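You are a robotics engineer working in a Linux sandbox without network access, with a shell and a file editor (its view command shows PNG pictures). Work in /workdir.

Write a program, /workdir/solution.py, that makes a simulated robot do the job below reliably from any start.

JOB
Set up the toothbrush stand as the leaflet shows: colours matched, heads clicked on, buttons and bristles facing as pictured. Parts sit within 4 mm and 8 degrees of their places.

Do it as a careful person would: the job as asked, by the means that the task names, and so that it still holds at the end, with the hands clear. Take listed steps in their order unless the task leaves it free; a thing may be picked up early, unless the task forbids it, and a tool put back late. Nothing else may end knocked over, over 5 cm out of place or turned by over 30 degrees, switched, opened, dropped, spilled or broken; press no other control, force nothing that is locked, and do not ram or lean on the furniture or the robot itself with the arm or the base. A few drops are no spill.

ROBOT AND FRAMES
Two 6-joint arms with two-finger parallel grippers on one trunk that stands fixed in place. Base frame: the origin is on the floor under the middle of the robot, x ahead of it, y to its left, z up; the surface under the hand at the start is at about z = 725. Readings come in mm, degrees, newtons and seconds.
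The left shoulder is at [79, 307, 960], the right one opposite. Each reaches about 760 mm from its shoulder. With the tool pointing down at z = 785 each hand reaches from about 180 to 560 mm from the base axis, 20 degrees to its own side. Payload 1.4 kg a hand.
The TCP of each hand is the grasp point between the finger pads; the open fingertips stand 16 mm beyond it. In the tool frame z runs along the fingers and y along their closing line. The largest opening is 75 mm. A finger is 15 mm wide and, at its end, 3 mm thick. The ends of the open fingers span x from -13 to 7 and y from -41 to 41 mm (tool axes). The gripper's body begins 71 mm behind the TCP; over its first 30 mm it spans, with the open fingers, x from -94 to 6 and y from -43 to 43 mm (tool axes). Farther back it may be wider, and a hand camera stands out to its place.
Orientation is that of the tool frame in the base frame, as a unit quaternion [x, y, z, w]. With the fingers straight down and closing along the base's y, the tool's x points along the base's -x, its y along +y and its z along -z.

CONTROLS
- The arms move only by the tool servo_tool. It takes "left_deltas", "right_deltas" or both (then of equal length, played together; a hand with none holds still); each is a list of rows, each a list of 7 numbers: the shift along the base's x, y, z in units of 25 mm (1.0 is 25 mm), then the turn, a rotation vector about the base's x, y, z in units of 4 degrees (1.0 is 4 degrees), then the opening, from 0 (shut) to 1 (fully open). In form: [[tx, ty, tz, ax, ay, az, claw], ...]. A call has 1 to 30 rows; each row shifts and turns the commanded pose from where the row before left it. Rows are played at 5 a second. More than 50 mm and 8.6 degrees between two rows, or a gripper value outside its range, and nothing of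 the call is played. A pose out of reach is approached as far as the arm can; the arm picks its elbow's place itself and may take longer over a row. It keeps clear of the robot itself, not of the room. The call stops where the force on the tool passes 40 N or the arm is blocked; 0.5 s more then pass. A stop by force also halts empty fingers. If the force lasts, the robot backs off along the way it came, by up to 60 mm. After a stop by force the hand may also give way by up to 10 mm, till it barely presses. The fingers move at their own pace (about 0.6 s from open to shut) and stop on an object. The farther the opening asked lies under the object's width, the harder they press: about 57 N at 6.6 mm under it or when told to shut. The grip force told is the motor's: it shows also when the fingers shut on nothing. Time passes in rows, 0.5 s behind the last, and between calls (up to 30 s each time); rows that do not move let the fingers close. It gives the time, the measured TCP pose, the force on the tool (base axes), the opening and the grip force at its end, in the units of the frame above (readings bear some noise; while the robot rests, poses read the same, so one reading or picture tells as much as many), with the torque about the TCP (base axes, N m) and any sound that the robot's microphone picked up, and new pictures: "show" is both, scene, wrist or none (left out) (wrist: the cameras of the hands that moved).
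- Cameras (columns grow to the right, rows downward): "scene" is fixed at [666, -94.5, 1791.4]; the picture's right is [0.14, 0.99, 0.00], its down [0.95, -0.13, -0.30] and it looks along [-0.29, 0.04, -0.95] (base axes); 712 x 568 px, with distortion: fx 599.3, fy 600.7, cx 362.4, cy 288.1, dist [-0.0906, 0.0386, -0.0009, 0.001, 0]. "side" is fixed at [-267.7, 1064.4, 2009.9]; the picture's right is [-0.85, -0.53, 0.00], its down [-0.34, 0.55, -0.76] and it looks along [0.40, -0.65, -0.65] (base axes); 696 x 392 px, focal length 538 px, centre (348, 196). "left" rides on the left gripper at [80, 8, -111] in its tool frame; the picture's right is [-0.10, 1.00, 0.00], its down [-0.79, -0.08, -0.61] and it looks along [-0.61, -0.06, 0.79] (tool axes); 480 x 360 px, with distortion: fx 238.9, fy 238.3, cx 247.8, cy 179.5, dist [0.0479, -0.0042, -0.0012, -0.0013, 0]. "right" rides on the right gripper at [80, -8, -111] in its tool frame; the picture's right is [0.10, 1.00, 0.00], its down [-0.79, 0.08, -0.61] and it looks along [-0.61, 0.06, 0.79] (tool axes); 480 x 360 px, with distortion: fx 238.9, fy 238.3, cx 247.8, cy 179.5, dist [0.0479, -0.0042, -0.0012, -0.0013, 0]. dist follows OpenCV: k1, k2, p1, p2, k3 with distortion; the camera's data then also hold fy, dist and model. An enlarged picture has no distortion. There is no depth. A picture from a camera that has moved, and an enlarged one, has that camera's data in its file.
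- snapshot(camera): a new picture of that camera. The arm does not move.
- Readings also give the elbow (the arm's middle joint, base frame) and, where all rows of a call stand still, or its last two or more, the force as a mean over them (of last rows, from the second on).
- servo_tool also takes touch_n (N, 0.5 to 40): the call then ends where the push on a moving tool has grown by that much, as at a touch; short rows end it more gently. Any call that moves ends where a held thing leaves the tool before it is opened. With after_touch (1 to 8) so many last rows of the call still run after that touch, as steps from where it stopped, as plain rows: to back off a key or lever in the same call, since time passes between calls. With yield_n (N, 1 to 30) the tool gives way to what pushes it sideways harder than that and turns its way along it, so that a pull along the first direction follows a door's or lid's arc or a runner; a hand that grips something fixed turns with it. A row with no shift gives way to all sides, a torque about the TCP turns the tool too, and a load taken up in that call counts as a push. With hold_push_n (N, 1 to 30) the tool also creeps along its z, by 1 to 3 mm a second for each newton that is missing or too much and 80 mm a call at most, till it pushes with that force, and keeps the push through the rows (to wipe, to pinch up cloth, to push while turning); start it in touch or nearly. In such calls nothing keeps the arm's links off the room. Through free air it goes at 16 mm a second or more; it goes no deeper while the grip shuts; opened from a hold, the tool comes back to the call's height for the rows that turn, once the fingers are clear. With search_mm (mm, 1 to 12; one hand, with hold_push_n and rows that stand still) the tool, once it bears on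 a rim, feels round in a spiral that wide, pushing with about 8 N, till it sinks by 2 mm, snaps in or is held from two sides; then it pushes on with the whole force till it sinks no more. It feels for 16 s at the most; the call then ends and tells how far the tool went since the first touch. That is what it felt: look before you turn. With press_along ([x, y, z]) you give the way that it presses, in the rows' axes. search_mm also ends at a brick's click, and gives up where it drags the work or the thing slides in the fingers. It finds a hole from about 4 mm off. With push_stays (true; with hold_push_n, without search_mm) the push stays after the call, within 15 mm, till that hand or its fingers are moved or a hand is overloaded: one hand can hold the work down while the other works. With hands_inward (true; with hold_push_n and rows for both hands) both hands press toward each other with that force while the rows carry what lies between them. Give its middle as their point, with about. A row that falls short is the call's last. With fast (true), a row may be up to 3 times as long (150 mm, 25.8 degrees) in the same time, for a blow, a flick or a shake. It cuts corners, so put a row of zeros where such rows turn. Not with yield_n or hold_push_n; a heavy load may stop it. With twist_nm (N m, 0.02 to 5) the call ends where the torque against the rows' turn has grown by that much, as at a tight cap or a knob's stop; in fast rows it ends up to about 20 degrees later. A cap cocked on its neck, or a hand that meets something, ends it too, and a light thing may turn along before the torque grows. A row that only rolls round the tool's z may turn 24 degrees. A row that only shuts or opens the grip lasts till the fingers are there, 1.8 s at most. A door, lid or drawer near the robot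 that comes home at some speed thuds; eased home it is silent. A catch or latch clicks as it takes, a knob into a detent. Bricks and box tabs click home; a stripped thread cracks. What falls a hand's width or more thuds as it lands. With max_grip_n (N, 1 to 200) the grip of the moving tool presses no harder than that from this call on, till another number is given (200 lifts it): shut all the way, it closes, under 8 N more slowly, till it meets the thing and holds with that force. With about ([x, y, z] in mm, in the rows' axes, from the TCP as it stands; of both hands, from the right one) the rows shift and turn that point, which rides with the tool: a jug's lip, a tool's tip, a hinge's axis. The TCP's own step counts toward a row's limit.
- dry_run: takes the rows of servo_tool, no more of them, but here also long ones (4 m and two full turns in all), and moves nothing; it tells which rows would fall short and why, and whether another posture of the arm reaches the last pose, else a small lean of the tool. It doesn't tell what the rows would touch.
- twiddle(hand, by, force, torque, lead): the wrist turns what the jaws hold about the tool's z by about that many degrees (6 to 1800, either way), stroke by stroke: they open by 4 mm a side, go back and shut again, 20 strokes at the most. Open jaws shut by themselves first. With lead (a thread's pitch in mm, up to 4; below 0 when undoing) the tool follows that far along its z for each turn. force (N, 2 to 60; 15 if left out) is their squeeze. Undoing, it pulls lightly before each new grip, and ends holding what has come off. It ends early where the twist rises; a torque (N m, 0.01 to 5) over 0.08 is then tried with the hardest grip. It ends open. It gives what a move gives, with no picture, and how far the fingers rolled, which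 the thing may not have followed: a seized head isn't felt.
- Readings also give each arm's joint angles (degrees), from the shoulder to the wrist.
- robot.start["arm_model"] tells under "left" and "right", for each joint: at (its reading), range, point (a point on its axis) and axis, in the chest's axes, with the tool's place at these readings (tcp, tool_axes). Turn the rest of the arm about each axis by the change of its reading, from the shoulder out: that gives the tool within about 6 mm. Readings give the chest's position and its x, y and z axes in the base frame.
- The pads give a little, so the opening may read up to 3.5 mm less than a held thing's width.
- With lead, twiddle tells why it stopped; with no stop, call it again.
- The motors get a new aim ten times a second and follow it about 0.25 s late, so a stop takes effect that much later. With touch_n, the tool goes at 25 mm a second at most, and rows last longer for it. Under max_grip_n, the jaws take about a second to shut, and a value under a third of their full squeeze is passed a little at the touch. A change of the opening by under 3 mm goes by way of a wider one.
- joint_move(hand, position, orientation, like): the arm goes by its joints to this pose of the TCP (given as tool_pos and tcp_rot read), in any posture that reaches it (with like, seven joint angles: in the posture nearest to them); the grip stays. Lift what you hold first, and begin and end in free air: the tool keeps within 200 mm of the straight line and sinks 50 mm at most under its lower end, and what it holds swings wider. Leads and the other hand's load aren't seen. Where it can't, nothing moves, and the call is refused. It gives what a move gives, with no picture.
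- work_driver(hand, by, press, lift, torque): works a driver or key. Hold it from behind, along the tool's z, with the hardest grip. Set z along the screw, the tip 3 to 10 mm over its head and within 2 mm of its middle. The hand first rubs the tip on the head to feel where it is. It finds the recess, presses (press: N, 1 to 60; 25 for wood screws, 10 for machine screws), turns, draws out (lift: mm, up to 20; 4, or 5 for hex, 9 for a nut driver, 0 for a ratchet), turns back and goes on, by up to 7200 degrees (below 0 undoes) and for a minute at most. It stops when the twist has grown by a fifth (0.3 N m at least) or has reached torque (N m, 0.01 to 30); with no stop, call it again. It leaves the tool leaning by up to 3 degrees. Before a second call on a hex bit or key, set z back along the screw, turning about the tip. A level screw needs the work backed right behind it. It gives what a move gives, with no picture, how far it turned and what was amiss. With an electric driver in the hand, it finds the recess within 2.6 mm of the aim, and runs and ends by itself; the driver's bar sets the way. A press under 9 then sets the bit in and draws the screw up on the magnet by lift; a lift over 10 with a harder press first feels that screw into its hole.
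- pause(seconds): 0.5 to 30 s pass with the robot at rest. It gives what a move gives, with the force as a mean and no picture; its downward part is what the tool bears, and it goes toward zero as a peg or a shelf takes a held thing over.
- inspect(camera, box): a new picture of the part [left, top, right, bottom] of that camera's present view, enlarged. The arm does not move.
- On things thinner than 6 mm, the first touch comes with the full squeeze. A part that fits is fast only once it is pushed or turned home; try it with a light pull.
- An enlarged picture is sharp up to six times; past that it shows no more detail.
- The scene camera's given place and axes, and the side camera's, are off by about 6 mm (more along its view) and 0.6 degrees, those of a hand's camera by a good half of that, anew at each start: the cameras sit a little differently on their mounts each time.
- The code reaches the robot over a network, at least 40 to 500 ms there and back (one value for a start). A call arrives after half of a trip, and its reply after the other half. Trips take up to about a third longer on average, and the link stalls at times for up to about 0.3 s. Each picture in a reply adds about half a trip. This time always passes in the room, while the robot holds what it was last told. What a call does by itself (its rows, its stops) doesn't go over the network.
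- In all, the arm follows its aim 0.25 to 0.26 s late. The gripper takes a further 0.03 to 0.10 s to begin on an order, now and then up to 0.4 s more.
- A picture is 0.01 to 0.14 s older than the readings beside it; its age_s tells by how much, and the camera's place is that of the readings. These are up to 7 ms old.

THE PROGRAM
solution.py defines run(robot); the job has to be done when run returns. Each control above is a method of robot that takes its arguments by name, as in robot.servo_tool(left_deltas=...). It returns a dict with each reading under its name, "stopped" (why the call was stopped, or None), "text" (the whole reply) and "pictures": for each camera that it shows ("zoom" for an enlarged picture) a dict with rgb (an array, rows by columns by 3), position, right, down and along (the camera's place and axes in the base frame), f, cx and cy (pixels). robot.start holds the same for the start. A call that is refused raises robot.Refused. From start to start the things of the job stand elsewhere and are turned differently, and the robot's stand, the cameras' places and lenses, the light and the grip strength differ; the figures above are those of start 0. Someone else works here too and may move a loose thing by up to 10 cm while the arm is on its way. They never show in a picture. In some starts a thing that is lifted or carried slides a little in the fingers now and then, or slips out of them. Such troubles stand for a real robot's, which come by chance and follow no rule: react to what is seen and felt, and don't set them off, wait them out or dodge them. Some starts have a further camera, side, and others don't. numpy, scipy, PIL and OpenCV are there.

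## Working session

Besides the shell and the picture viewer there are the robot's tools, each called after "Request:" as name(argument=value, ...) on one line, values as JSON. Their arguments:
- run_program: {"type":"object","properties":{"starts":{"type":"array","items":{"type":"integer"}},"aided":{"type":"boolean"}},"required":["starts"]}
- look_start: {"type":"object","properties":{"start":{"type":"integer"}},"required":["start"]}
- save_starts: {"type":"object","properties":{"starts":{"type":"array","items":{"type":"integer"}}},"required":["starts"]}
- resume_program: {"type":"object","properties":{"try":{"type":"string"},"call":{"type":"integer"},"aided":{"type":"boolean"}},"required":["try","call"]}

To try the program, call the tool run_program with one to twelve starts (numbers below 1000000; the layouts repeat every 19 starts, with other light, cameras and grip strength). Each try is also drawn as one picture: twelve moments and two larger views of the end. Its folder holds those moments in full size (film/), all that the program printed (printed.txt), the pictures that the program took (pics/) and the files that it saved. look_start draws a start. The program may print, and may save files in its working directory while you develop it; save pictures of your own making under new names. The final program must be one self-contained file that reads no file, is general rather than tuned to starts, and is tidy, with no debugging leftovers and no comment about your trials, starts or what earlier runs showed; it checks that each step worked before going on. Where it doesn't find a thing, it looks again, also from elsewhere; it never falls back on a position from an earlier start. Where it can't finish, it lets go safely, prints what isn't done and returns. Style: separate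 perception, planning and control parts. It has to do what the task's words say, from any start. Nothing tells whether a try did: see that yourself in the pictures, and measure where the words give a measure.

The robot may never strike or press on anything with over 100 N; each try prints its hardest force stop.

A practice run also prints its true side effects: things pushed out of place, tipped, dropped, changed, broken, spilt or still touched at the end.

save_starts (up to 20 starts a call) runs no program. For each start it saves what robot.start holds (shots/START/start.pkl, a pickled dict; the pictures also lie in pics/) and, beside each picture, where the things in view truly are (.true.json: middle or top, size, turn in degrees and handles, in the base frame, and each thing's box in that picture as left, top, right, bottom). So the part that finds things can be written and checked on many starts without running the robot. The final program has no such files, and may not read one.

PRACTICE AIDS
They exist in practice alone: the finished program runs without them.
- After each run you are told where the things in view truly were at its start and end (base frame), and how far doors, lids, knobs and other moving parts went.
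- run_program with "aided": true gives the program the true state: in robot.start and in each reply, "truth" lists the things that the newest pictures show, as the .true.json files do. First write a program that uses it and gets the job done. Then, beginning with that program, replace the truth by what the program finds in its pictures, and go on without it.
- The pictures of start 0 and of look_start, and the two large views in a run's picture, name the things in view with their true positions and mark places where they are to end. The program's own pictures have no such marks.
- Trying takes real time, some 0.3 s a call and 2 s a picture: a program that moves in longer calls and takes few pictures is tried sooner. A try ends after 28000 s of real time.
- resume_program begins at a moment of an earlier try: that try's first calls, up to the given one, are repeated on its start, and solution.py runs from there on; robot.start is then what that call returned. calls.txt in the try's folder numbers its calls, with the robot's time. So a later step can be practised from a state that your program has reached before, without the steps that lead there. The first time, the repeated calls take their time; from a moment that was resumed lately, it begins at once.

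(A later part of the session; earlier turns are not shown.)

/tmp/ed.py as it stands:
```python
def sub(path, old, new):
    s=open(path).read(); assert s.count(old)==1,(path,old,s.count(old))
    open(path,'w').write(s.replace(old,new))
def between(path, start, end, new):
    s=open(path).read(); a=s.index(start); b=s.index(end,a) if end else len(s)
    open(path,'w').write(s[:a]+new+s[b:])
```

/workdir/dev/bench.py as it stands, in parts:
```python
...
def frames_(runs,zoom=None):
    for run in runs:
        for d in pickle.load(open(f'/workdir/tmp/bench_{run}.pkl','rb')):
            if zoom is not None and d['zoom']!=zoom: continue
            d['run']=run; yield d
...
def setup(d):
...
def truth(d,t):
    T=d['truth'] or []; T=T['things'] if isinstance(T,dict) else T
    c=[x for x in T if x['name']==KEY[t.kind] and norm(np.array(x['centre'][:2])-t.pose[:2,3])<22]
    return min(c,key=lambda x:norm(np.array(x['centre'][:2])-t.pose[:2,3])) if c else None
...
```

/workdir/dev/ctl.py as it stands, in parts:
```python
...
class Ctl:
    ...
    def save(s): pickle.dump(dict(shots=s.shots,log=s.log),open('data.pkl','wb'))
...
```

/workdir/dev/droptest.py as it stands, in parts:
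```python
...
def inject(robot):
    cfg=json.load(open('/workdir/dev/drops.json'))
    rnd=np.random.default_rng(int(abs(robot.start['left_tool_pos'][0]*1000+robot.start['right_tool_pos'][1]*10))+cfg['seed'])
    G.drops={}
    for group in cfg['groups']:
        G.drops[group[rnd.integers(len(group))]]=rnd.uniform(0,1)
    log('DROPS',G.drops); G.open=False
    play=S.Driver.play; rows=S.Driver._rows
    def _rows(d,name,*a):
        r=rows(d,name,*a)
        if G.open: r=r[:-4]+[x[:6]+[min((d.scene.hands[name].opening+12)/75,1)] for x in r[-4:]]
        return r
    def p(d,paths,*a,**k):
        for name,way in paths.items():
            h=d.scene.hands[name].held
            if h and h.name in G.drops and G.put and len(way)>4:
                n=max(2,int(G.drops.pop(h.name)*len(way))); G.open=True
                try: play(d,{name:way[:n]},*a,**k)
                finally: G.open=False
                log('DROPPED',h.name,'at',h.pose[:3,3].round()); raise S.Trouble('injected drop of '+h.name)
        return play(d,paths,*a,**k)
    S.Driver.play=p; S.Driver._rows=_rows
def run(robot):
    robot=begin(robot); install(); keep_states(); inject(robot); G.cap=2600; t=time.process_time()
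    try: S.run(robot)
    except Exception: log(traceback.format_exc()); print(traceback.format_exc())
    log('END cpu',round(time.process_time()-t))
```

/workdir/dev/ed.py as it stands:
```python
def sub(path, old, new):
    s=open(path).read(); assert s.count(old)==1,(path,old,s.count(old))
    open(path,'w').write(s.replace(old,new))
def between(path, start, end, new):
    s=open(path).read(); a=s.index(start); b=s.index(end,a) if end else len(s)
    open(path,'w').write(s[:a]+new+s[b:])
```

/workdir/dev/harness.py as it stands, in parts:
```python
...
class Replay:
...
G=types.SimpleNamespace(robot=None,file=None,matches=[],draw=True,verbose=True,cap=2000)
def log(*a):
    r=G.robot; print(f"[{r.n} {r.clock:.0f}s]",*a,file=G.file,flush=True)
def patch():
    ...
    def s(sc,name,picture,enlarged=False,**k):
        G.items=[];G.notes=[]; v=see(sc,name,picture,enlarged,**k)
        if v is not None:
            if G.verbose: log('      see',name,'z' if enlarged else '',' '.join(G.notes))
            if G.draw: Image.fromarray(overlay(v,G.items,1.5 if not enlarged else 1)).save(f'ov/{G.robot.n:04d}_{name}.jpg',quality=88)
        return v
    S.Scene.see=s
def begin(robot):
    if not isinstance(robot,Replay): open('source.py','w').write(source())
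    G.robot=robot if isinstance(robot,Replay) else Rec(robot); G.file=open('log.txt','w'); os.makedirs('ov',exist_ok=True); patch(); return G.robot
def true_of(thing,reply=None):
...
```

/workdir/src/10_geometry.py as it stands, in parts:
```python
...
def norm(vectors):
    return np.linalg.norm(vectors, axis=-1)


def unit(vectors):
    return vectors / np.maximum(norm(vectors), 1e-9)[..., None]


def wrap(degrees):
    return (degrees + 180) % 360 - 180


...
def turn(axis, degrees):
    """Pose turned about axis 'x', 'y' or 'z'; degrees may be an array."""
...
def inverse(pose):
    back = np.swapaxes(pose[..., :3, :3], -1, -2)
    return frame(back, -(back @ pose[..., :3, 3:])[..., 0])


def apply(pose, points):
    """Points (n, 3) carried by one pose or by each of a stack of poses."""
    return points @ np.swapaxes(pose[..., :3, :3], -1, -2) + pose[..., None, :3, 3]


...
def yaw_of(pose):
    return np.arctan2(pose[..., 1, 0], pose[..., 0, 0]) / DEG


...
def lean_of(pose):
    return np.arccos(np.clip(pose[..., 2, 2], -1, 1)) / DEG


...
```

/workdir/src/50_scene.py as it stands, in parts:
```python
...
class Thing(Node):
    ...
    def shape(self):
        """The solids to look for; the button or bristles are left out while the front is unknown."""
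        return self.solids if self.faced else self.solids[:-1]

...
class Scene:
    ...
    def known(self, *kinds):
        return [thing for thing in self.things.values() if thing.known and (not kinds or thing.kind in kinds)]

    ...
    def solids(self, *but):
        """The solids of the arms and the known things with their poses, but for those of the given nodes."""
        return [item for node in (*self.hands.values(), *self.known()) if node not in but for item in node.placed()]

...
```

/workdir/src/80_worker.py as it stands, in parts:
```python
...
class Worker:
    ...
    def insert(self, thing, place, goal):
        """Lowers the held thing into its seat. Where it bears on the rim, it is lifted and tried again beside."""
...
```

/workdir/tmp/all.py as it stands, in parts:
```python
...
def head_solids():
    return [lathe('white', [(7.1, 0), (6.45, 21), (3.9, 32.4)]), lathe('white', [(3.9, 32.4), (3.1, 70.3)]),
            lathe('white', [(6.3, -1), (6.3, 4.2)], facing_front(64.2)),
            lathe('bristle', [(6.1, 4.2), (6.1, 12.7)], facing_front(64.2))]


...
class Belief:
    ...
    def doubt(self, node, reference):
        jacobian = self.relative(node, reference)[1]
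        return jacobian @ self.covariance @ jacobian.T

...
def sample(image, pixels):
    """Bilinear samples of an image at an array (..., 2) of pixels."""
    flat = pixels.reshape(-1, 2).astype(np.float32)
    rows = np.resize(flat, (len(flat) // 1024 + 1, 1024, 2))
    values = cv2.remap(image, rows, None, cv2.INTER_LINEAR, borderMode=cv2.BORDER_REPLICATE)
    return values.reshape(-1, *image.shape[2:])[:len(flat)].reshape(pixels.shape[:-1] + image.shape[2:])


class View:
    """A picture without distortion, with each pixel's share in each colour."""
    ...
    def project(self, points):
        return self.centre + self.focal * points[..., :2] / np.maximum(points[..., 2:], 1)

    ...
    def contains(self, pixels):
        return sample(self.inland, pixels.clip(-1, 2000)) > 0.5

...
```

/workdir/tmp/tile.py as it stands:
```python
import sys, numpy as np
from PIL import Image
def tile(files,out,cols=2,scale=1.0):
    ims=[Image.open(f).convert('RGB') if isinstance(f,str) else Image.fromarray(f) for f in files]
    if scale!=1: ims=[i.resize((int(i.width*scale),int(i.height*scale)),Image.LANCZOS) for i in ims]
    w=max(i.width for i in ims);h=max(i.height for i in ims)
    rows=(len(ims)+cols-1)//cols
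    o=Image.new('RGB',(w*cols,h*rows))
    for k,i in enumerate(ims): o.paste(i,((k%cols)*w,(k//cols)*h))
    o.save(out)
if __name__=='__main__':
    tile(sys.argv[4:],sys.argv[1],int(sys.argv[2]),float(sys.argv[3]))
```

View /workdir/tmp/v.png

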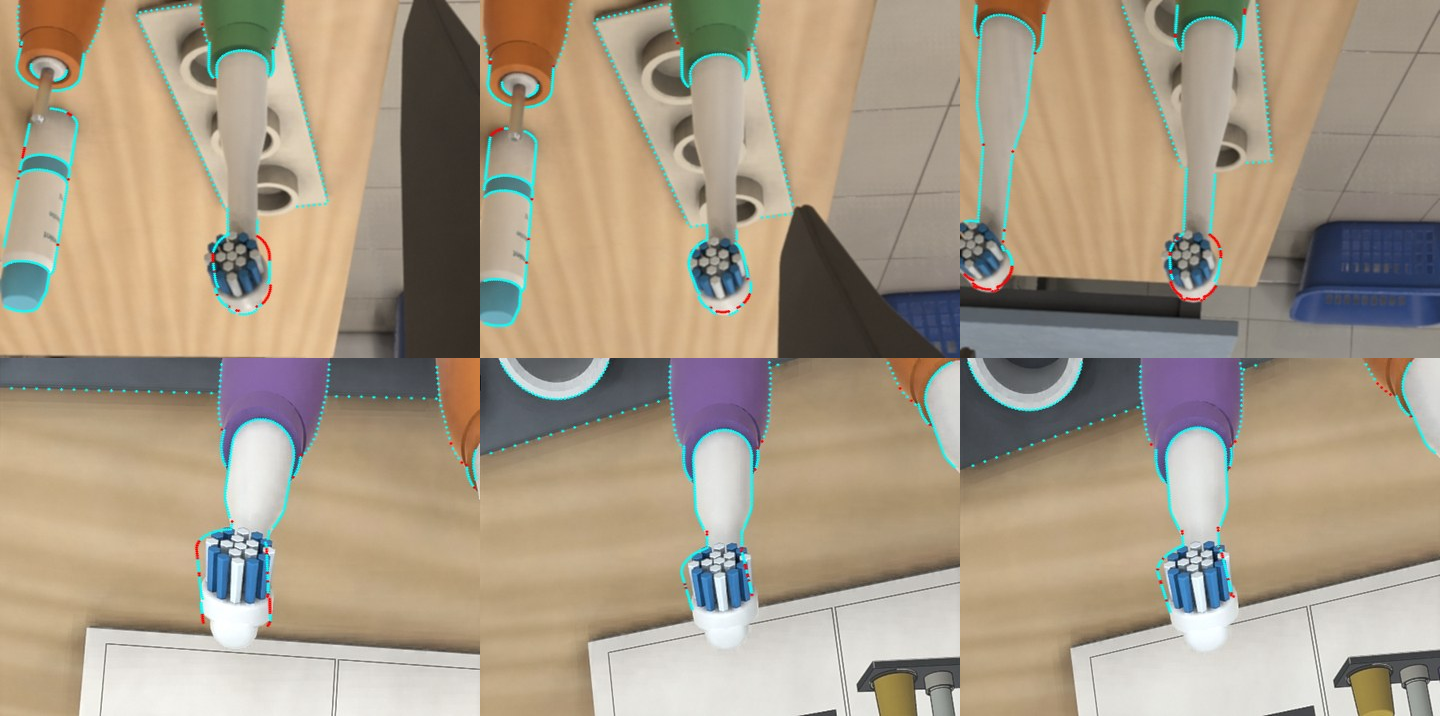

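```bash
cd /workdir; cat dev/bench.py dev/dump.py; ls -la tmp/*.pkl tmp/frames* 2>/dev/null | head -20; du -sh runs/017*
```

```text
"bench.py [kinds]: matches on the dumped pictures, by kind"
from load import *
import collections
KEY={'stand':'toothbrush stand','holder':'handle holder','rack':'brush head rack','dispenser':'toothpaste dispenser','beaker':'rinsing beaker','handle':'toothbrush handle','ring':'marker ring','head':'brush head'}
def frames_(runs,zoom=None):
    for run in runs:
        for d in pickle.load(open(f'/workdir/tmp/bench_{run}.pkl','rb')):
            if zoom is not None and d['zoom']!=zoom: continue
            d['run']=run; yield d
_T={}
def setup(d):
    v=View(dict(d['pic'],rgb=cv2.imdecode(d['pic']['rgb'],1)),None,d['wood']); back=inverse(d['cam']); nodes=[]
    for n,(kind,label,pose,faced,par) in d['things'].items():
        t=_T.get(n) or _T.setdefault(n,Thing(kind,label)); t.local,t.faced,t.par=pose,faced,par; nodes.append(t)
    hands=[]
    for n,(e,r,o) in d['hands'].items():
        h=_T.get(n) or _T.setdefault(n,Hand(n,r)); h.errors,h.reading,h.opening=e,r,o; hands.append(h)
    others=lambda t:[(s,back@p) for x in nodes+hands if x is not t for s,p in x.placed()]
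    return v,back,nodes,others
def truth(d,t):
    T=d['truth'] or []; T=T['things'] if isinstance(T,dict) else T
    c=[x for x in T if x['name']==KEY[t.kind] and norm(np.array(x['centre'][:2])-t.pose[:2,3])<22]
    return min(c,key=lambda x:norm(np.array(x['centre'][:2])-t.pose[:2,3])) if c else None
RUNS=['013_start38','013_start36','013_start30','013_start21']
if __name__=='__main__':
    kinds=sys.argv[1].split(','); st=collections.defaultdict(list)
    for i,d in enumerate(frames_(RUNS)):
        if i%int((sys.argv+['1'])[2]): continue
        if not any(k in kinds for k,*_ in d['things'].values()): continue
        v,back,nodes,others=setup(d)
        for t in nodes:
            if t.kind not in kinds: continue
            m=Match(v,t.shape,back@t.pose,np.diag(spread(1,1,.7,6 if t.kind in('head','handle') else 1)**2),others(t))
            if m.count<20: continue
            tr=truth(d,t); e=wrap(yaw_of(t.pose@from_twist(m.twist))-tr['yaw']) if tr and not t.round else np.nan
            sd=np.sqrt(np.linalg.inv(m.information+np.diag(spread(1,1,.7,60)**-2))[5,5])/DEG
            st[t.kind,'held' if t.par in HANDS else '','zoom' if d['zoom'] else '',d['name'] in HANDS].append((m.support,m.count,e,sd,d['n'],int(d['run'][-2:])))
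    for k,a in sorted(st.items()):
        a=np.array(a); ok=(a[:,0]>.75)&(a[:,3]<3)&np.isfinite(a[:,2])
        print(k,len(a),'support',np.percentile(a[:,0],(10,25,50)).round(2),'count',np.median(a[:,1]),'yaw',ok.sum(),np.percentile(a[ok,2],(2,16,50,84,98)).round(1) if ok.any() else '',np.median(a[ok,3]).round(1) if ok.any() else '')
    pickle.dump(dict(st),open('/workdir/tmp/bench_out.pkl','wb'))
"dump.py run lastcall: the scene's state after each picture, for the bench"
from tracer import *
run_,last=sys.argv[1],int(sys.argv[2])
os.makedirs('/workdir/tmp/replay_'+run_,exist_ok=True); os.chdir('/workdir/tmp/replay_'+run_)
robot=begin(Replay('/workdir/runs/'+run_)); G.draw=False
see=S.Scene.see; out=[]
def g(sc,name,picture,enlarged=False,**k):
    if robot.n>last: raise Replay.End('done')
    v=see(sc,name,picture,enlarged,**k)
    if v is not None and robot.n>0:
        out.append(dict(n=robot.n,name=name,zoom=enlarged,pic=dict(picture,rgb=cv2.imencode('.png',picture['rgb'])[1]),wood=sc.wood[name],cam=v.camera.pose,
          things={t.name:(t.kind,t.label,t.pose,t.faced,t.parent.name if t.parent else None) for t in sc.known()},
          hands={h.name:(h.errors,h.reading,h.opening) for h in sc.hands.values()},truth=robot.last.get('truth')))
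    return v
S.Scene.see=g
try: S.run(robot)
except Replay.End as e: print(e)
pickle.dump(out,open(f'/workdir/tmp/bench_{run_}.pkl','wb')); print(len(out))
-rw-r--r-- 1 agent agent 53693765 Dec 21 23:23 tmp/bench_013_start21.pkl
-rw-r--r-- 1 agent agent 38936429 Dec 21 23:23 tmp/bench_013_start30.pkl
-rw-r--r-- 1 agent agent 44518620 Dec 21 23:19 tmp/bench_013_start36.pkl
-rw-r--r-- 1 agent agent 58297111 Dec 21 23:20 tmp/bench_013_start38.pkl
-rw-r--r-- 1 agent agent    62415 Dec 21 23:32 tmp/bench_out.pkl
-rw-r--r-- 1 agent agent   622805 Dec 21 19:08 tmp/poses.pkl
302M	runs/017_start101
962M	runs/017_start104
349M	runs/017_start105
364M	runs/017_start106
```

```bash
cd /workdir; python3 - <<'EOF'
import sys; sys.path.insert(0,'/workdir/dev')
from ed import *
sub('dev/harness.py',"""        if v is not None:
            if G.verbose""","""        if v is not None:
            pickle.dump(dict(n=G.robot.n,name=name,zoom=enlarged,wood=sc.wood[name],cam=v.camera.pose,camdoubt=sc.belief.doubt(v.camera,None),edges=sc.edges,
                things={t.name:(t.kind,t.label,t.pose,t.faced,t.parent.name if t.parent else None) for t in sc.known()},lost=[t.name for t in sc.things.values() if t.lost],
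                hands={h.name:(h.errors,h.reading,h.opening) for h in sc.hands.values()}),G.views); G.views.flush()
            if G.verbose""")
sub('dev/harness.py',"G.file=open('log.txt','w');","G.file=open('log.txt','w'); G.views=open('views.pkl','wb');")
sub('dev/droptest.py',"    log('END cpu',round(time.process_time()-t))\n","""    log('END cpu',round(time.process_time()-t))
if __name__=='__main__':
    d='/workdir/tmp/replay_'+sys.argv[1]; os.makedirs(d,exist_ok=True); os.chdir(d); G.draw=False
    try: run(Replay('/workdir/runs/'+sys.argv[1]))
    except Replay.End as e: print(e)
    os.system(f'cp views.pkl /workdir/runs/{sys.argv[1]}/')
""")
EOF
(python3 dev/droptest.py 017_start101 > tmp/r101.txt 2>&1; python3 dev/droptest.py 017_start105 > tmp/r105.txt 2>&1) &
(python3 dev/droptest.py 017_start106 > tmp/r106.txt 2>&1; timeout 400 python3 dev/droptest.py 017_start104 > tmp/r104.txt 2>&1; cp tmp/replay_017_start104/views.pkl runs/017_start104/) &
sleep 20; cat tmp/r101.txt; tail -2 tmp/replay_017_start101/log.txt | cut -c1-200
python3 - <<'EOF'
import pickle,cv2
from PIL import Image
def calls(run):
    f=open(f'/workdir/runs/{run}/calls.pkl','rb'); n=0
    while True:
        try: c=pickle.load(f)
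        except EOFError: return
        yield n,c; n+=1
ims=[]
for run,ns in (('017_start101',(519,369)),('017_start106',(438,512))):
    for n,(name,k,r) in calls(run):
        if n in ns:
            ims.append(cv2.imdecode(list(r['pictures'].values())[0]['rgb'],1))
        if n>max(ns): break
import numpy as np
o=Image.new('RGB',(1440,1080))
for i,im in enumerate(ims): o.paste(Image.fromarray(im).resize((720,540),Image.BICUBIC),(720*(i%2),540*(i//2)))
o.save('/workdir/tmp/v.png')
EOF
```

```text
[12 16s]       see side  stan:249/0.95/5 rack:102/0.99/2 beak:57/0.98/2 disp:51/0.98/1 orhand:42/1.00/2 puhand:44/0.91/1 grhand:40/0.93/0 hold:113/1.00/2 thhead:26/0.88/7w sehead:23/0.70/0 fihead:23/0
[12 16s] AROUND lost: []
```

View /workdir/tmp/v.png

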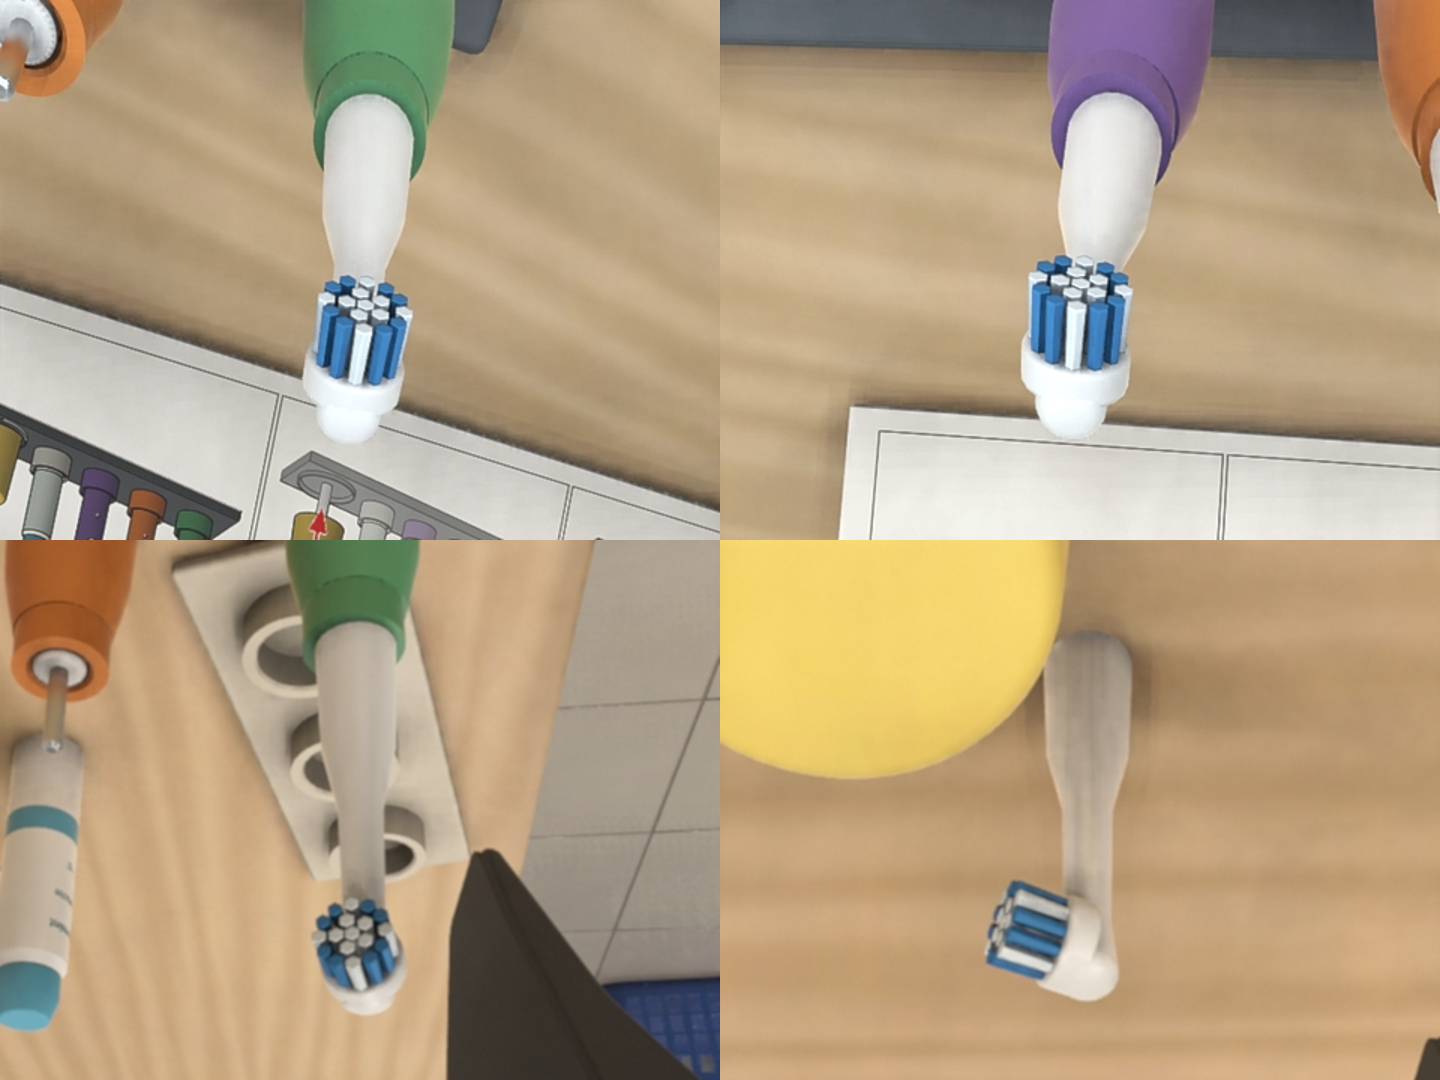

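```bash
cd /workdir; cat > dev/data.py <<'EOF'
"Recorded pictures with the belief after each and the truth."
from bench import *
def _all(path):
    f=open(path,'rb')
    while True:
        try: yield pickle.load(f)
        except (EOFError,pickle.UnpicklingError): return
def frames(runs,want=lambda d:True):
    for run in runs:
        if os.path.exists(f'/workdir/tmp/bench_{run}.pkl'):
            yield from filter(want,frames_([run])); continue
        views={d['n']:d for d in _all(f'/workdir/runs/{run}/views.pkl') if d['n']}
        for n,(name,k,r) in enumerate(_all(f'/workdir/runs/{run}/calls.pkl')):
            if n in views and r['pictures']:
                d=dict(views[n],run=run,pic=list(r['pictures'].values())[0],truth=r.get('truth'))
                if want(d): yield d
EOF
cat > dev/stripes.py <<'EOF'
from data import *
def stripes(view,pose,mark):
    "pose: head in camera frame"
    centre=apply(pose,mark.centre[None])[0]; scale=view.focal/centre[2]; pixel=view.project(centre)
    if scale<2.2 or centre[2]<20: return
    grid=pixel+np.stack(np.meshgrid(*[np.arange(-13,13.01,0.2)*scale]*2),-1)
    if not view.contains(pixel+7*scale*np.array([(1,1),(1,-1),(-1,1),(-1,-1)])).all(): return
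    blue=sample(view.share['blue'],grid)
    area=blue.sum()*0.04
    if area<15: return
    weight=cv2.GaussianBlur(cv2.dilate((blue>0.5).astype(np.float32),np.ones((5,5))),(0,0),1.5)
    red=np.sqrt(sample(view.rgb[...,0],grid))
    gy,gx=(ndimage.gaussian_filter(red,1,order=o) for o in ((1,0),(0,1)))
    k=weight>0.05; pts=(grid[k]-pixel)/scale; g=np.c_[gx[k],gy[k]]*weight[k,None]
    yaws=np.arange(-30,30.1,0.5)
    fronts=(pose@turn('z',yaws))[:,:3,1]
    lines=view.project(centre+fronts)-pixel; across=unit(lines)@[[0,1],[-1,0]]
    sc=[]
    for a in across:
        pos=(pts@a+20)/0.05
        prof=ndimage.gaussian_filter1d(np.bincount(pos.round().astype(int),g@a,801),3)
        sc.append(np.square(prof).sum())
    sc=np.array(sc); b=sc.argmax()
    ang=np.unwrap(np.arctan2(lines[:,1],lines[:,0]))/DEG
    gain=abs(np.gradient(ang,yaws)[b])
    return yaws[b],sc[b]/np.median(sc),gain,norm(lines[b])/scale,scale,area,sc[b]/np.square(g).sum()
if __name__=='__main__':
    out=[]; rng=np.random.default_rng(0)
    for d in frames(sys.argv[1:],lambda d:d['zoom']):
        v=None
        for n,(kind,label,pose,faced,par) in d['things'].items():
            if kind!='head' or lean_of(pose)>10: continue
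            c=apply(inverse(d['cam'])@pose,np.array([[0,0,64.]]))[0]; px=np.array([d['pic']['cx'],d['pic']['cy']])+d['pic']['f']*c[:2]/c[2]
            if not (0<px[0]<720 and 0<px[1]<570): continue
            if v is None: v,back,nodes,others=setup(d)
            t=[x for x in nodes if x.name==n][0]
            if not (tr:=truth(d,t)): continue
            P=t.pose@turn('z',wrap(tr['yaw']-yaw_of(t.pose))); eye=unit(apply(inverse(P),d['cam'][None,:3,3])[0]-t.solids[-1].centre)
            e0=rng.uniform(-10,10); r=stripes(v,back@P@turn('z',e0),t.solids[-1])
            if r: out.append((int(d['run'].split('start')[1]),d['n'],par in HANDS,d['name'] in HANDS,*eye,e0+r[0],*r[1:]))
    a=np.array(out); np.save('/workdir/tmp/stripes.npy',a); print(len(a))
EOF
sleep 420; cat tmp/r10?.txt | tail; ls runs/017*/views.pkl
```

```text
Trouble: the work has shifted.
Trouble: injected drop of orange ring.
Trouble: injected drop of third head.
Trouble: the third head is not where it was.
Trouble: the fingers did not close well on the third head.
Trouble: the third head is not where it was.
Trouble: the third head is not to be found.
Trouble: the third head is not to be found.
Trouble: injected drop of dispenser.
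Not done: third head.
runs/017_start101/views.pkl
runs/017_start106/views.pkl
```

```bash
cd /workdir; time python3 dev/stripes.py 017_start101 017_start106 013_start38 013_start36 013_start30 013_start21; python3 - <<'EOF'
import numpy as np
np.set_printoptions(precision=2,suppress=True,linewidth=200)
a=np.load('/workdir/tmp/stripes.npy')
# run n held handcam eye(3) err peak gain length scale area coh
err,peak,gain,length,scale,area,coh=a[:,7:].T
def rep(name,k):
    if k.sum(): print(f'{name:28s}',k.sum(),'mean',err[k].mean().round(2),'pct',np.percentile(np.abs(err[k]),(50,84,95,100)).round(1))
for lo,hi in ((0,.3),(.3,.5),(.5,.7),(.7,.9),(.9,1.3),(1.3,9)): rep(f'gain {lo}',(gain>=lo)&(gain<hi)&(length>.7))
g=(gain>.6)
for lo,hi in ((0,.5),(.5,.6),(.6,.7),(.7,.8),(.8,.9),(.9,2)): rep(f'len {lo}',g&(length>=lo)&(length<hi))
g&=length>.7
for lo,hi in ((2,3),(3,4),(4,6),(6,9),(9,30)): rep(f'scale {lo}',g&(scale>=lo)&(scale<hi))
for lo,hi in ((15,25),(25,35),(35,50),(50,70),(70,300)): rep(f'area {lo}',g&(area>=lo)&(area<hi))
for lo,hi in ((1,1.3),(1.3,1.6),(1.6,2),(2,3),(3,30)): rep(f'peak {lo}',g&(peak>=lo)&(peak<hi))
print(a[g&(np.abs(err)>3)][:30])
EOF
```

```text
187
gain 0                       37 mean -3.26 pct [ 5.4  6.9  8.  35.5]
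gain 0.3                     18 mean 1.01 pct [ 3.7  7.7  9.3 11.2]
gain 0.5                     4 mean -1.22 pct [1.6 1.9 2.  2. ]
gain 0.7                     2 mean -0.74 pct [0.7 1.1 1.2 1.2]
gain 0.9                     11 mean -0.22 pct [1.  1.6 1.8 2. ]
gain 1.3                     4 mean 3.61 pct [4.5 4.9 5.1 5.1]
len 0                        72 mean 0.19 pct [4.5 6.  7.8 9.1]
len 0.5                      32 mean 2.27 pct [5.1 6.8 7.4 7.6]
len 0.6                      7 mean -4.44 pct [ 5.7 12.9 14.3 14.9]
len 0.7                      4 mean 3.61 pct [4.5 4.9 5.1 5.1]
len 0.8                      6 mean 0.23 pct [0.7 1.2 1.3 1.4]
len 0.9                      10 mean -0.81 pct [1.3 1.7 1.9 2. ]
scale 4                      18 mean 0.61 pct [1.1 2.5 4.8 5.1]
scale 6                      2 mean -1.65 pct [1.6 1.9 2.  2. ]
area 35                      1 mean 0.37 pct [0.4 0.4 0.4 0.4]
area 50                      16 mean 0.61 pct [1.3 3.4 4.8 5.1]
area 70                      3 mean -0.83 pct [1.3 1.5 1.6 1.6]
peak 1.3                     2 mean -0.51 pct [0.9 1.2 1.4 1.4]
peak 1.6                     6 mean 1.11 pct [1.5 4.4 4.6 4.7]
peak 2                       12 mean 0.17 pct [1.1 1.7 3.4 5.1]
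[[101.   444.     0.     1.     0.09  -0.68   0.72   4.29   1.7    1.38   0.72   5.66  64.42   2.66]
 [ 38.   347.     0.     1.     0.03  -0.7    0.71   5.11   2.11   1.4    0.71   5.39  67.29   3.26]
 [ 38.   378.     0.     1.     0.03  -0.69   0.73   4.74   1.99   1.37   0.72   5.49  65.51   2.99]]
real	1m56.964s
user	1m8.777s
sys	0m6.679s
```

```bash
cd /workdir; cat > dev/stripes_data.py <<'EOF'
from data import *
out=[]
for d in frames(sys.argv[1:],lambda d:d['zoom']):
    for n,(kind,label,pose,faced,par) in d['things'].items():
        if kind!='head' or lean_of(pose)>10: continue
        c=apply(inverse(d['cam'])@pose,np.array([[0,-8,64.]]))[0]; px=np.array([d['pic']['cx'],d['pic']['cy']])+d['pic']['f']*c[:2]/c[2]
        if c[2]<20 or d['pic']['f']/c[2]<1.5 or not (10<px[0]<720 and 10<px[1]<570): continue
        t=types.SimpleNamespace(kind='head',pose=pose)
        if not (tr:=truth(d,t)): continue
        P=pose@turn('z',wrap(tr['yaw']-yaw_of(pose)))
        out.append(dict(run=d['run'],n=d['n'],held=par in HANDS,name=d['name'],pic=d['pic'],wood=d['wood'],pose=inverse(d['cam'])@P))
pickle.dump(out,open('/workdir/tmp/stripes.pkl','wb')); print(len(out))
EOF
python3 dev/stripes_data.py 017_start101 017_start106 017_start105 017_start104 013_start38 013_start36 013_start30 013_start21
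cat > tmp/s2.py <<'EOF'
import sys; sys.path.insert(0,'/workdir/dev')
from load import *
D=pickle.load(open('/workdir/tmp/stripes.pkl','rb')); mark=head_solids()[-1]; ims=[]
for d in D:
    pose=d['pose']; eye=unit(inverse(pose)[:3,3]-mark.centre)
    if eye[2]<0.6: continue
    v=View(dict(d['pic'],rgb=cv2.imdecode(d['pic']['rgb'],1)),None,d['wood'])
    c=apply(pose,mark.centre[None])[0]; s=v.focal/c[2]; px=v.project(c)
    if not v.contains(px[None])[0]: continue
    a=unit(v.project(c-pose[:3,1])-px); b=a@[[0,1],[-1,0]]
    g=np.arange(-11,11,.14)*s; im=sample(v.rgb,px+g[:,None,None]*a+g[None,:,None]*b).astype('u1').copy()
    cv2.line(im,(79,0),(79,20),(255,0,0)); cv2.line(im,(79,140),(79,160),(255,0,0)); cv2.putText(im,f"{d['run'][-3:]} {d['n']} {s:.0f} z{eye[2]:.2f}",(2,10),0,.35,(255,0,0)); ims.append(im)
print(len(ims)); ims=ims[::max(1,len(ims)//54+1)][:54]; ims+=[ims[0]*0]*(-len(ims)%9)
Image.fromarray(np.vstack([np.hstack(ims[i:i+9]) for i in range(0,len(ims),9)])).save('/workdir/tmp/v.png')
EOF
python3 tmp/s2.py
```

```text
Traceback (most recent call last):
  File "/workdir/dev/stripes_data.py", line 3, in <module>
    for d in frames(sys.argv[1:],lambda d:d['zoom']):
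             ~~~~~~^^^^^^^^^^^^^^^^^^^^^^^^^^^^^^^^^
  File "/workdir/dev/data.py", line 12, in frames
    views={d['n']:d for d in _all(f'/workdir/runs/{run}/views.pkl') if d['n']}
                             ~~~~^^^^^^^^^^^^^^^^^^^^^^^^^^^^^^^^^^
  File "/workdir/dev/data.py", line 4, in _all
    f=open(path,'rb')
FileNotFoundError: [Errno 2] No such file or directory: '/workdir/runs/017_start105/views.pkl'
Traceback (most recent call last):
  File "/workdir/tmp/s2.py", line 3, in <module>
    D=pickle.load(open('/workdir/tmp/stripes.pkl','rb')); mark=head_solids()[-1]; ims=[]
                  ~~~~^^^^^^^^^^^^^^^^^^^^^^^^^^^^^^^^^
FileNotFoundError: [Errno 2] No such file or directory: '/workdir/tmp/stripes.pkl'
```

View /workdir/tmp/v.png

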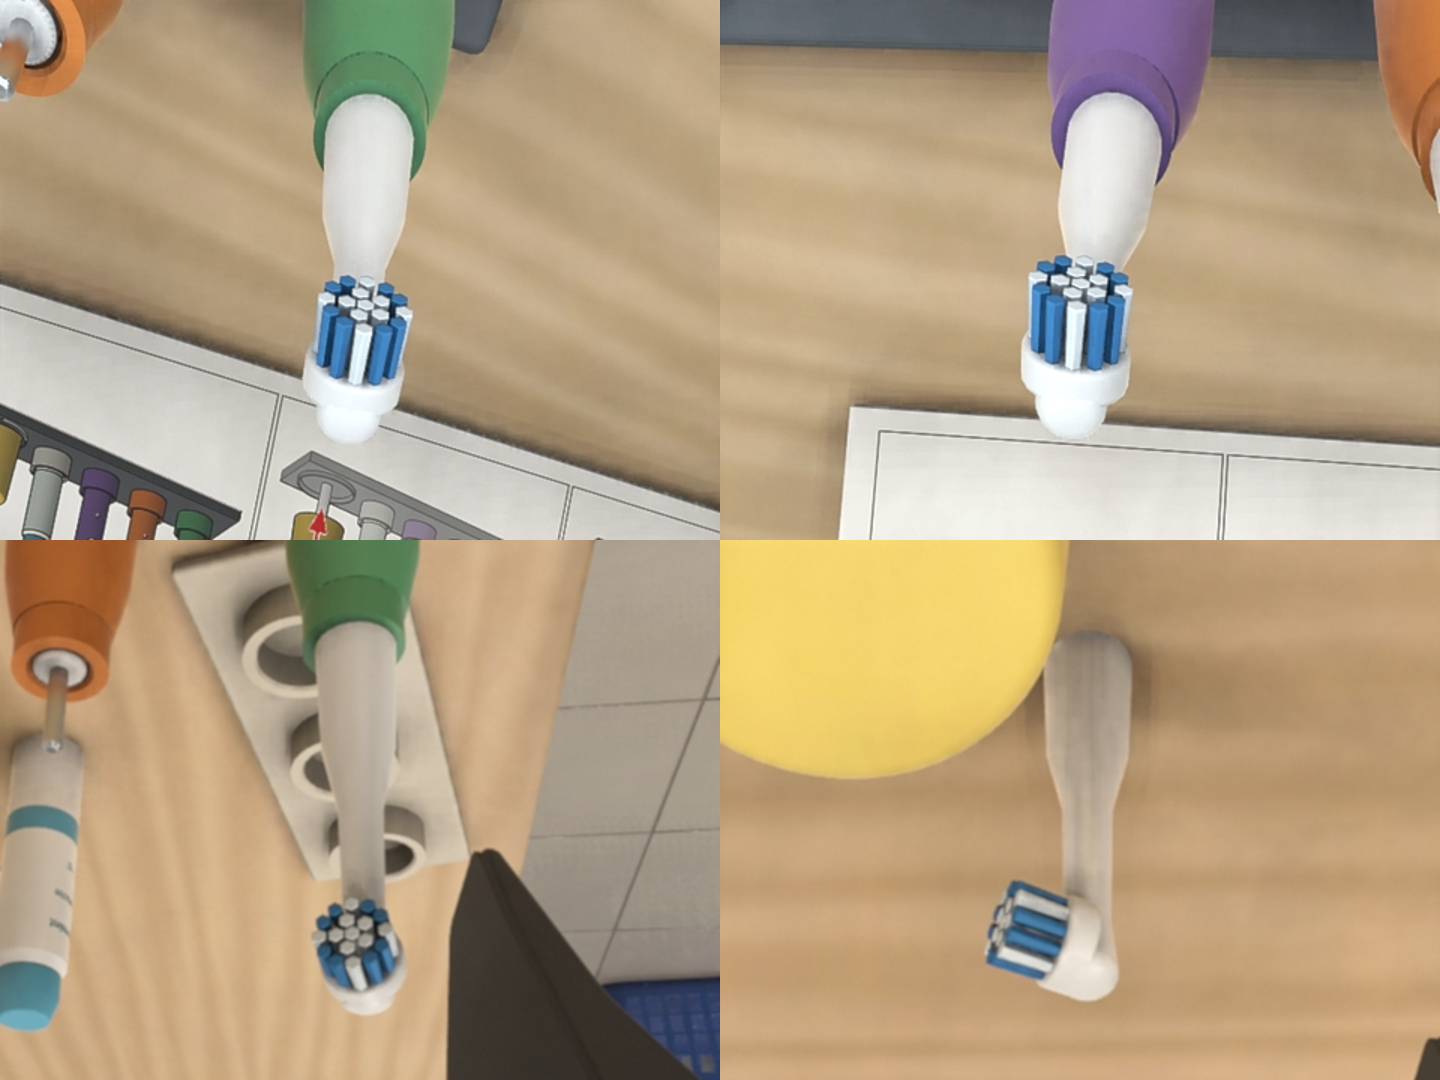

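```bash
cd /workdir; while pgrep -f droptest.py >/dev/null; do sleep 5; done; ls runs/017*/views.pkl; python3 dev/stripes_data.py 017_start101 017_start106 017_start105 017_start104 013_start38 013_start36 013_start30 013_start21 && python3 tmp/s2.py
```

```text
runs/017_start101/views.pkl
runs/017_start104/views.pkl
runs/017_start105/views.pkl
runs/017_start106/views.pkl
618
39
```

View /workdir/tmp/v.png

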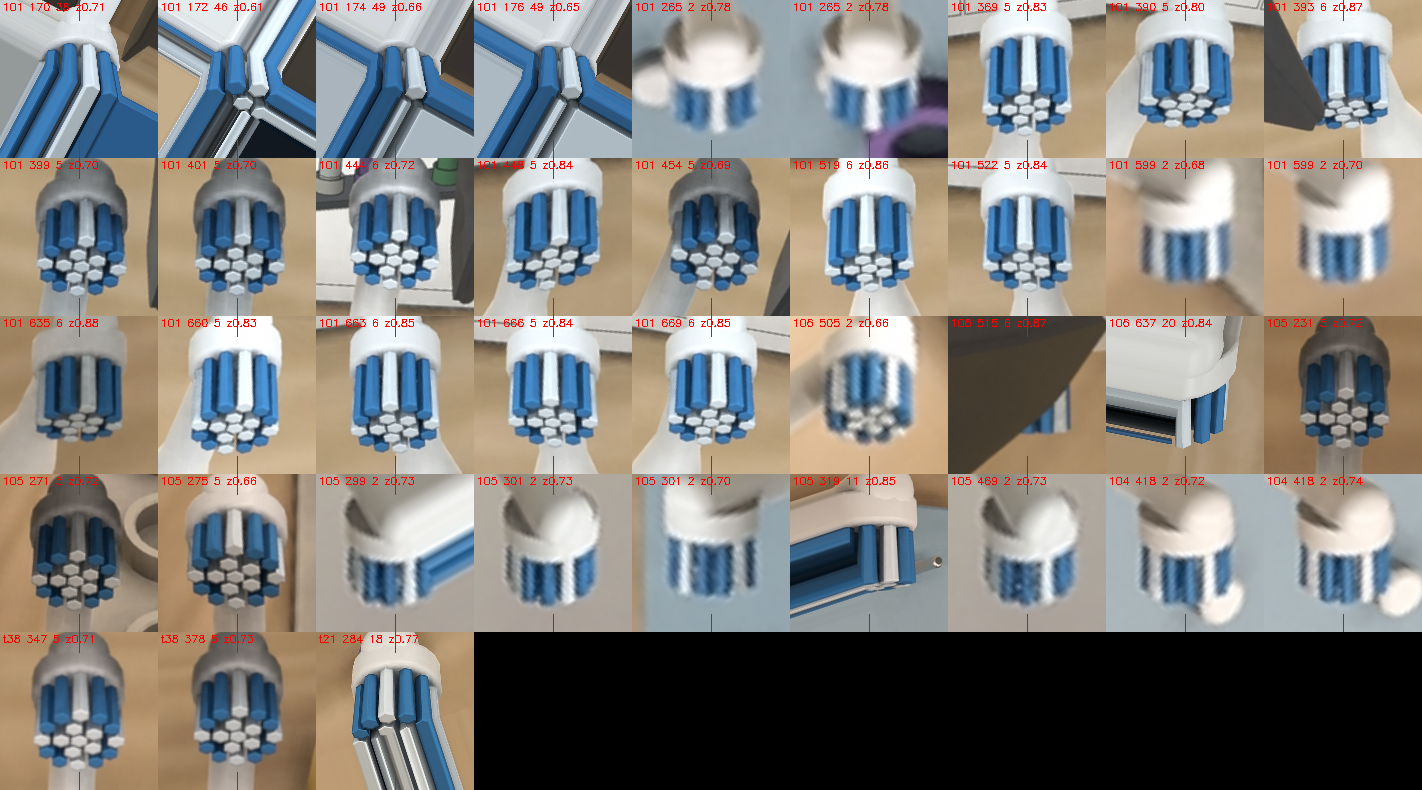

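```bash
cd /workdir; cat > dev/tufts.py <<'EOF'
from load import *
HS=head_solids(); mark=HS[-1]
def tuft_points(r0=4.8,r1=5.15,w=1.12,y0=4.2,y1=12.7,ri=0.5):
    hexa=np.array([(np.cos(a),np.sin(a)) for a in np.arange(6)*np.pi/3])*w
    out=[]
    for k,(sh,a) in enumerate([(1,30*i) for i in range(12)]+[(ri,60*i+30) for i in range(6)]+[(0,0)]):
        d=sh*np.array([np.cos(a*DEG),np.sin(a*DEG)])
        out.append(np.array([(x,-y,64.2+z) for r,y in ((r0,y0),(r1,y1)) for x,z in r*d+hexa]))
    return np.array(out)
BLUE=[k<12 and k%3>0 for k in range(19)]
def render(view,pose,T,origin,step,n):
    im=np.zeros((n,n),np.uint8)
    seen=apply(pose,T.reshape(-1,3)); px=((view.project(seen)-origin)/step*16).round().astype(np.int32).reshape(19,-1,2)
    eye=inverse(pose)[:3,3]
    order=np.argsort(-norm(T.mean(1)-eye))
    for k in order: cv2.fillConvexPoly(im,cv2.convexHull(px[k]),255*BLUE[k],cv2.LINE_8,4)
    if eye[1]>-4.2:
        for s in HS[1:3]:
            cv2.fillConvexPoly(im,cv2.convexHull(((view.project(apply(pose,s.points))-origin)/step*16).round().astype(np.int32)),0,cv2.LINE_8,4)
    return im
def blueness(v): return np.clip((v.features[...,1]-v.features[...,0]-0.45)/0.5,0,1)
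def scores(v,pose,yaws,T,sig=1.5,img=None,blur=0.25):
    c=apply(pose,np.array([[0,0,64.2]]))[0]; scale=v.focal/c[2]; px=v.project(c); mm=0.25; step=mm*scale; n=128; m=16
    origin=px-n/2*step
    grid=origin+np.stack(np.meshgrid(*[np.arange(-m,n+m)*step]*2),-1)
    image=cv2.GaussianBlur(sample(blueness(v) if img is None else img,grid),(0,0),blur/mm)
    s=np.arange(-m,m+1)*mm; pen=(s[:,None]**2+s**2)/sig**2/2
    out=[]
    for y in yaws:
        t=render(v,pose@turn('z',y),T,origin-step/4,step/2,2*n).astype(np.float32)
        t=cv2.GaussianBlur(cv2.resize(t,(n,n),interpolation=cv2.INTER_AREA),(0,0),np.hypot(blur,1.0/scale)/mm)
        out.append(cv2.matchTemplate(image,t,cv2.TM_CCORR_NORMED) if t.max()>0 else np.zeros((2*m+1,)*2))
    return np.array(out),pen
def load(minscale=1.5):
    for d in pickle.load(open('/workdir/tmp/stripes.pkl','rb')):
        pose=d['pose']; c=apply(pose,mark.centre[None])[0]; s=d['pic']['f']/c[2]
        px=np.array([d['pic']['cx'],d['pic']['cy']])+s*c[:2]; im=cv2.imdecode(d['pic']['rgb'],1)
        if s<minscale or (px<8*s).any() or (px>np.array(im.shape[1::-1])-8*s).any(): continue
        d['v']=View(dict(d['pic'],rgb=im),None,d['wood']); d['s']=s; d['eye']=unit(inverse(pose)[:3,3]-mark.centre); yield d
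if __name__=='__main__':
    D=[d for d in load(4.5) if scores(d['v'],d['pose'],[0],tuft_points())[0].max()>0.8]
    print(len(D)); D=D[::max(1,len(D)//30)]
    from scipy.optimize import minimize
    f=lambda p:-np.mean([scores(d['v'],d['pose'],[0],tuft_points(*p))[0].max() for d in D])
    p0=np.array([4.8,5.15,1.12,4.2,12.7,.5]); print(f(p0))
    r=minimize(f,p0,method='Nelder-Mead',options=dict(maxfev=250,initial_simplex=np.vstack([p0,p0+np.diag([.3,.3,.15,.5,.5,.05])]))); print(r.x,r.fun)
EOF
time python3 dev/tufts.py
```

```text
151
-0.9404559
[ 4.97  4.77  1.11  4.93 12.3   0.49] -0.9701146483421326
real	1m23.949s
user	1m7.564s
sys	0m10.701s
```

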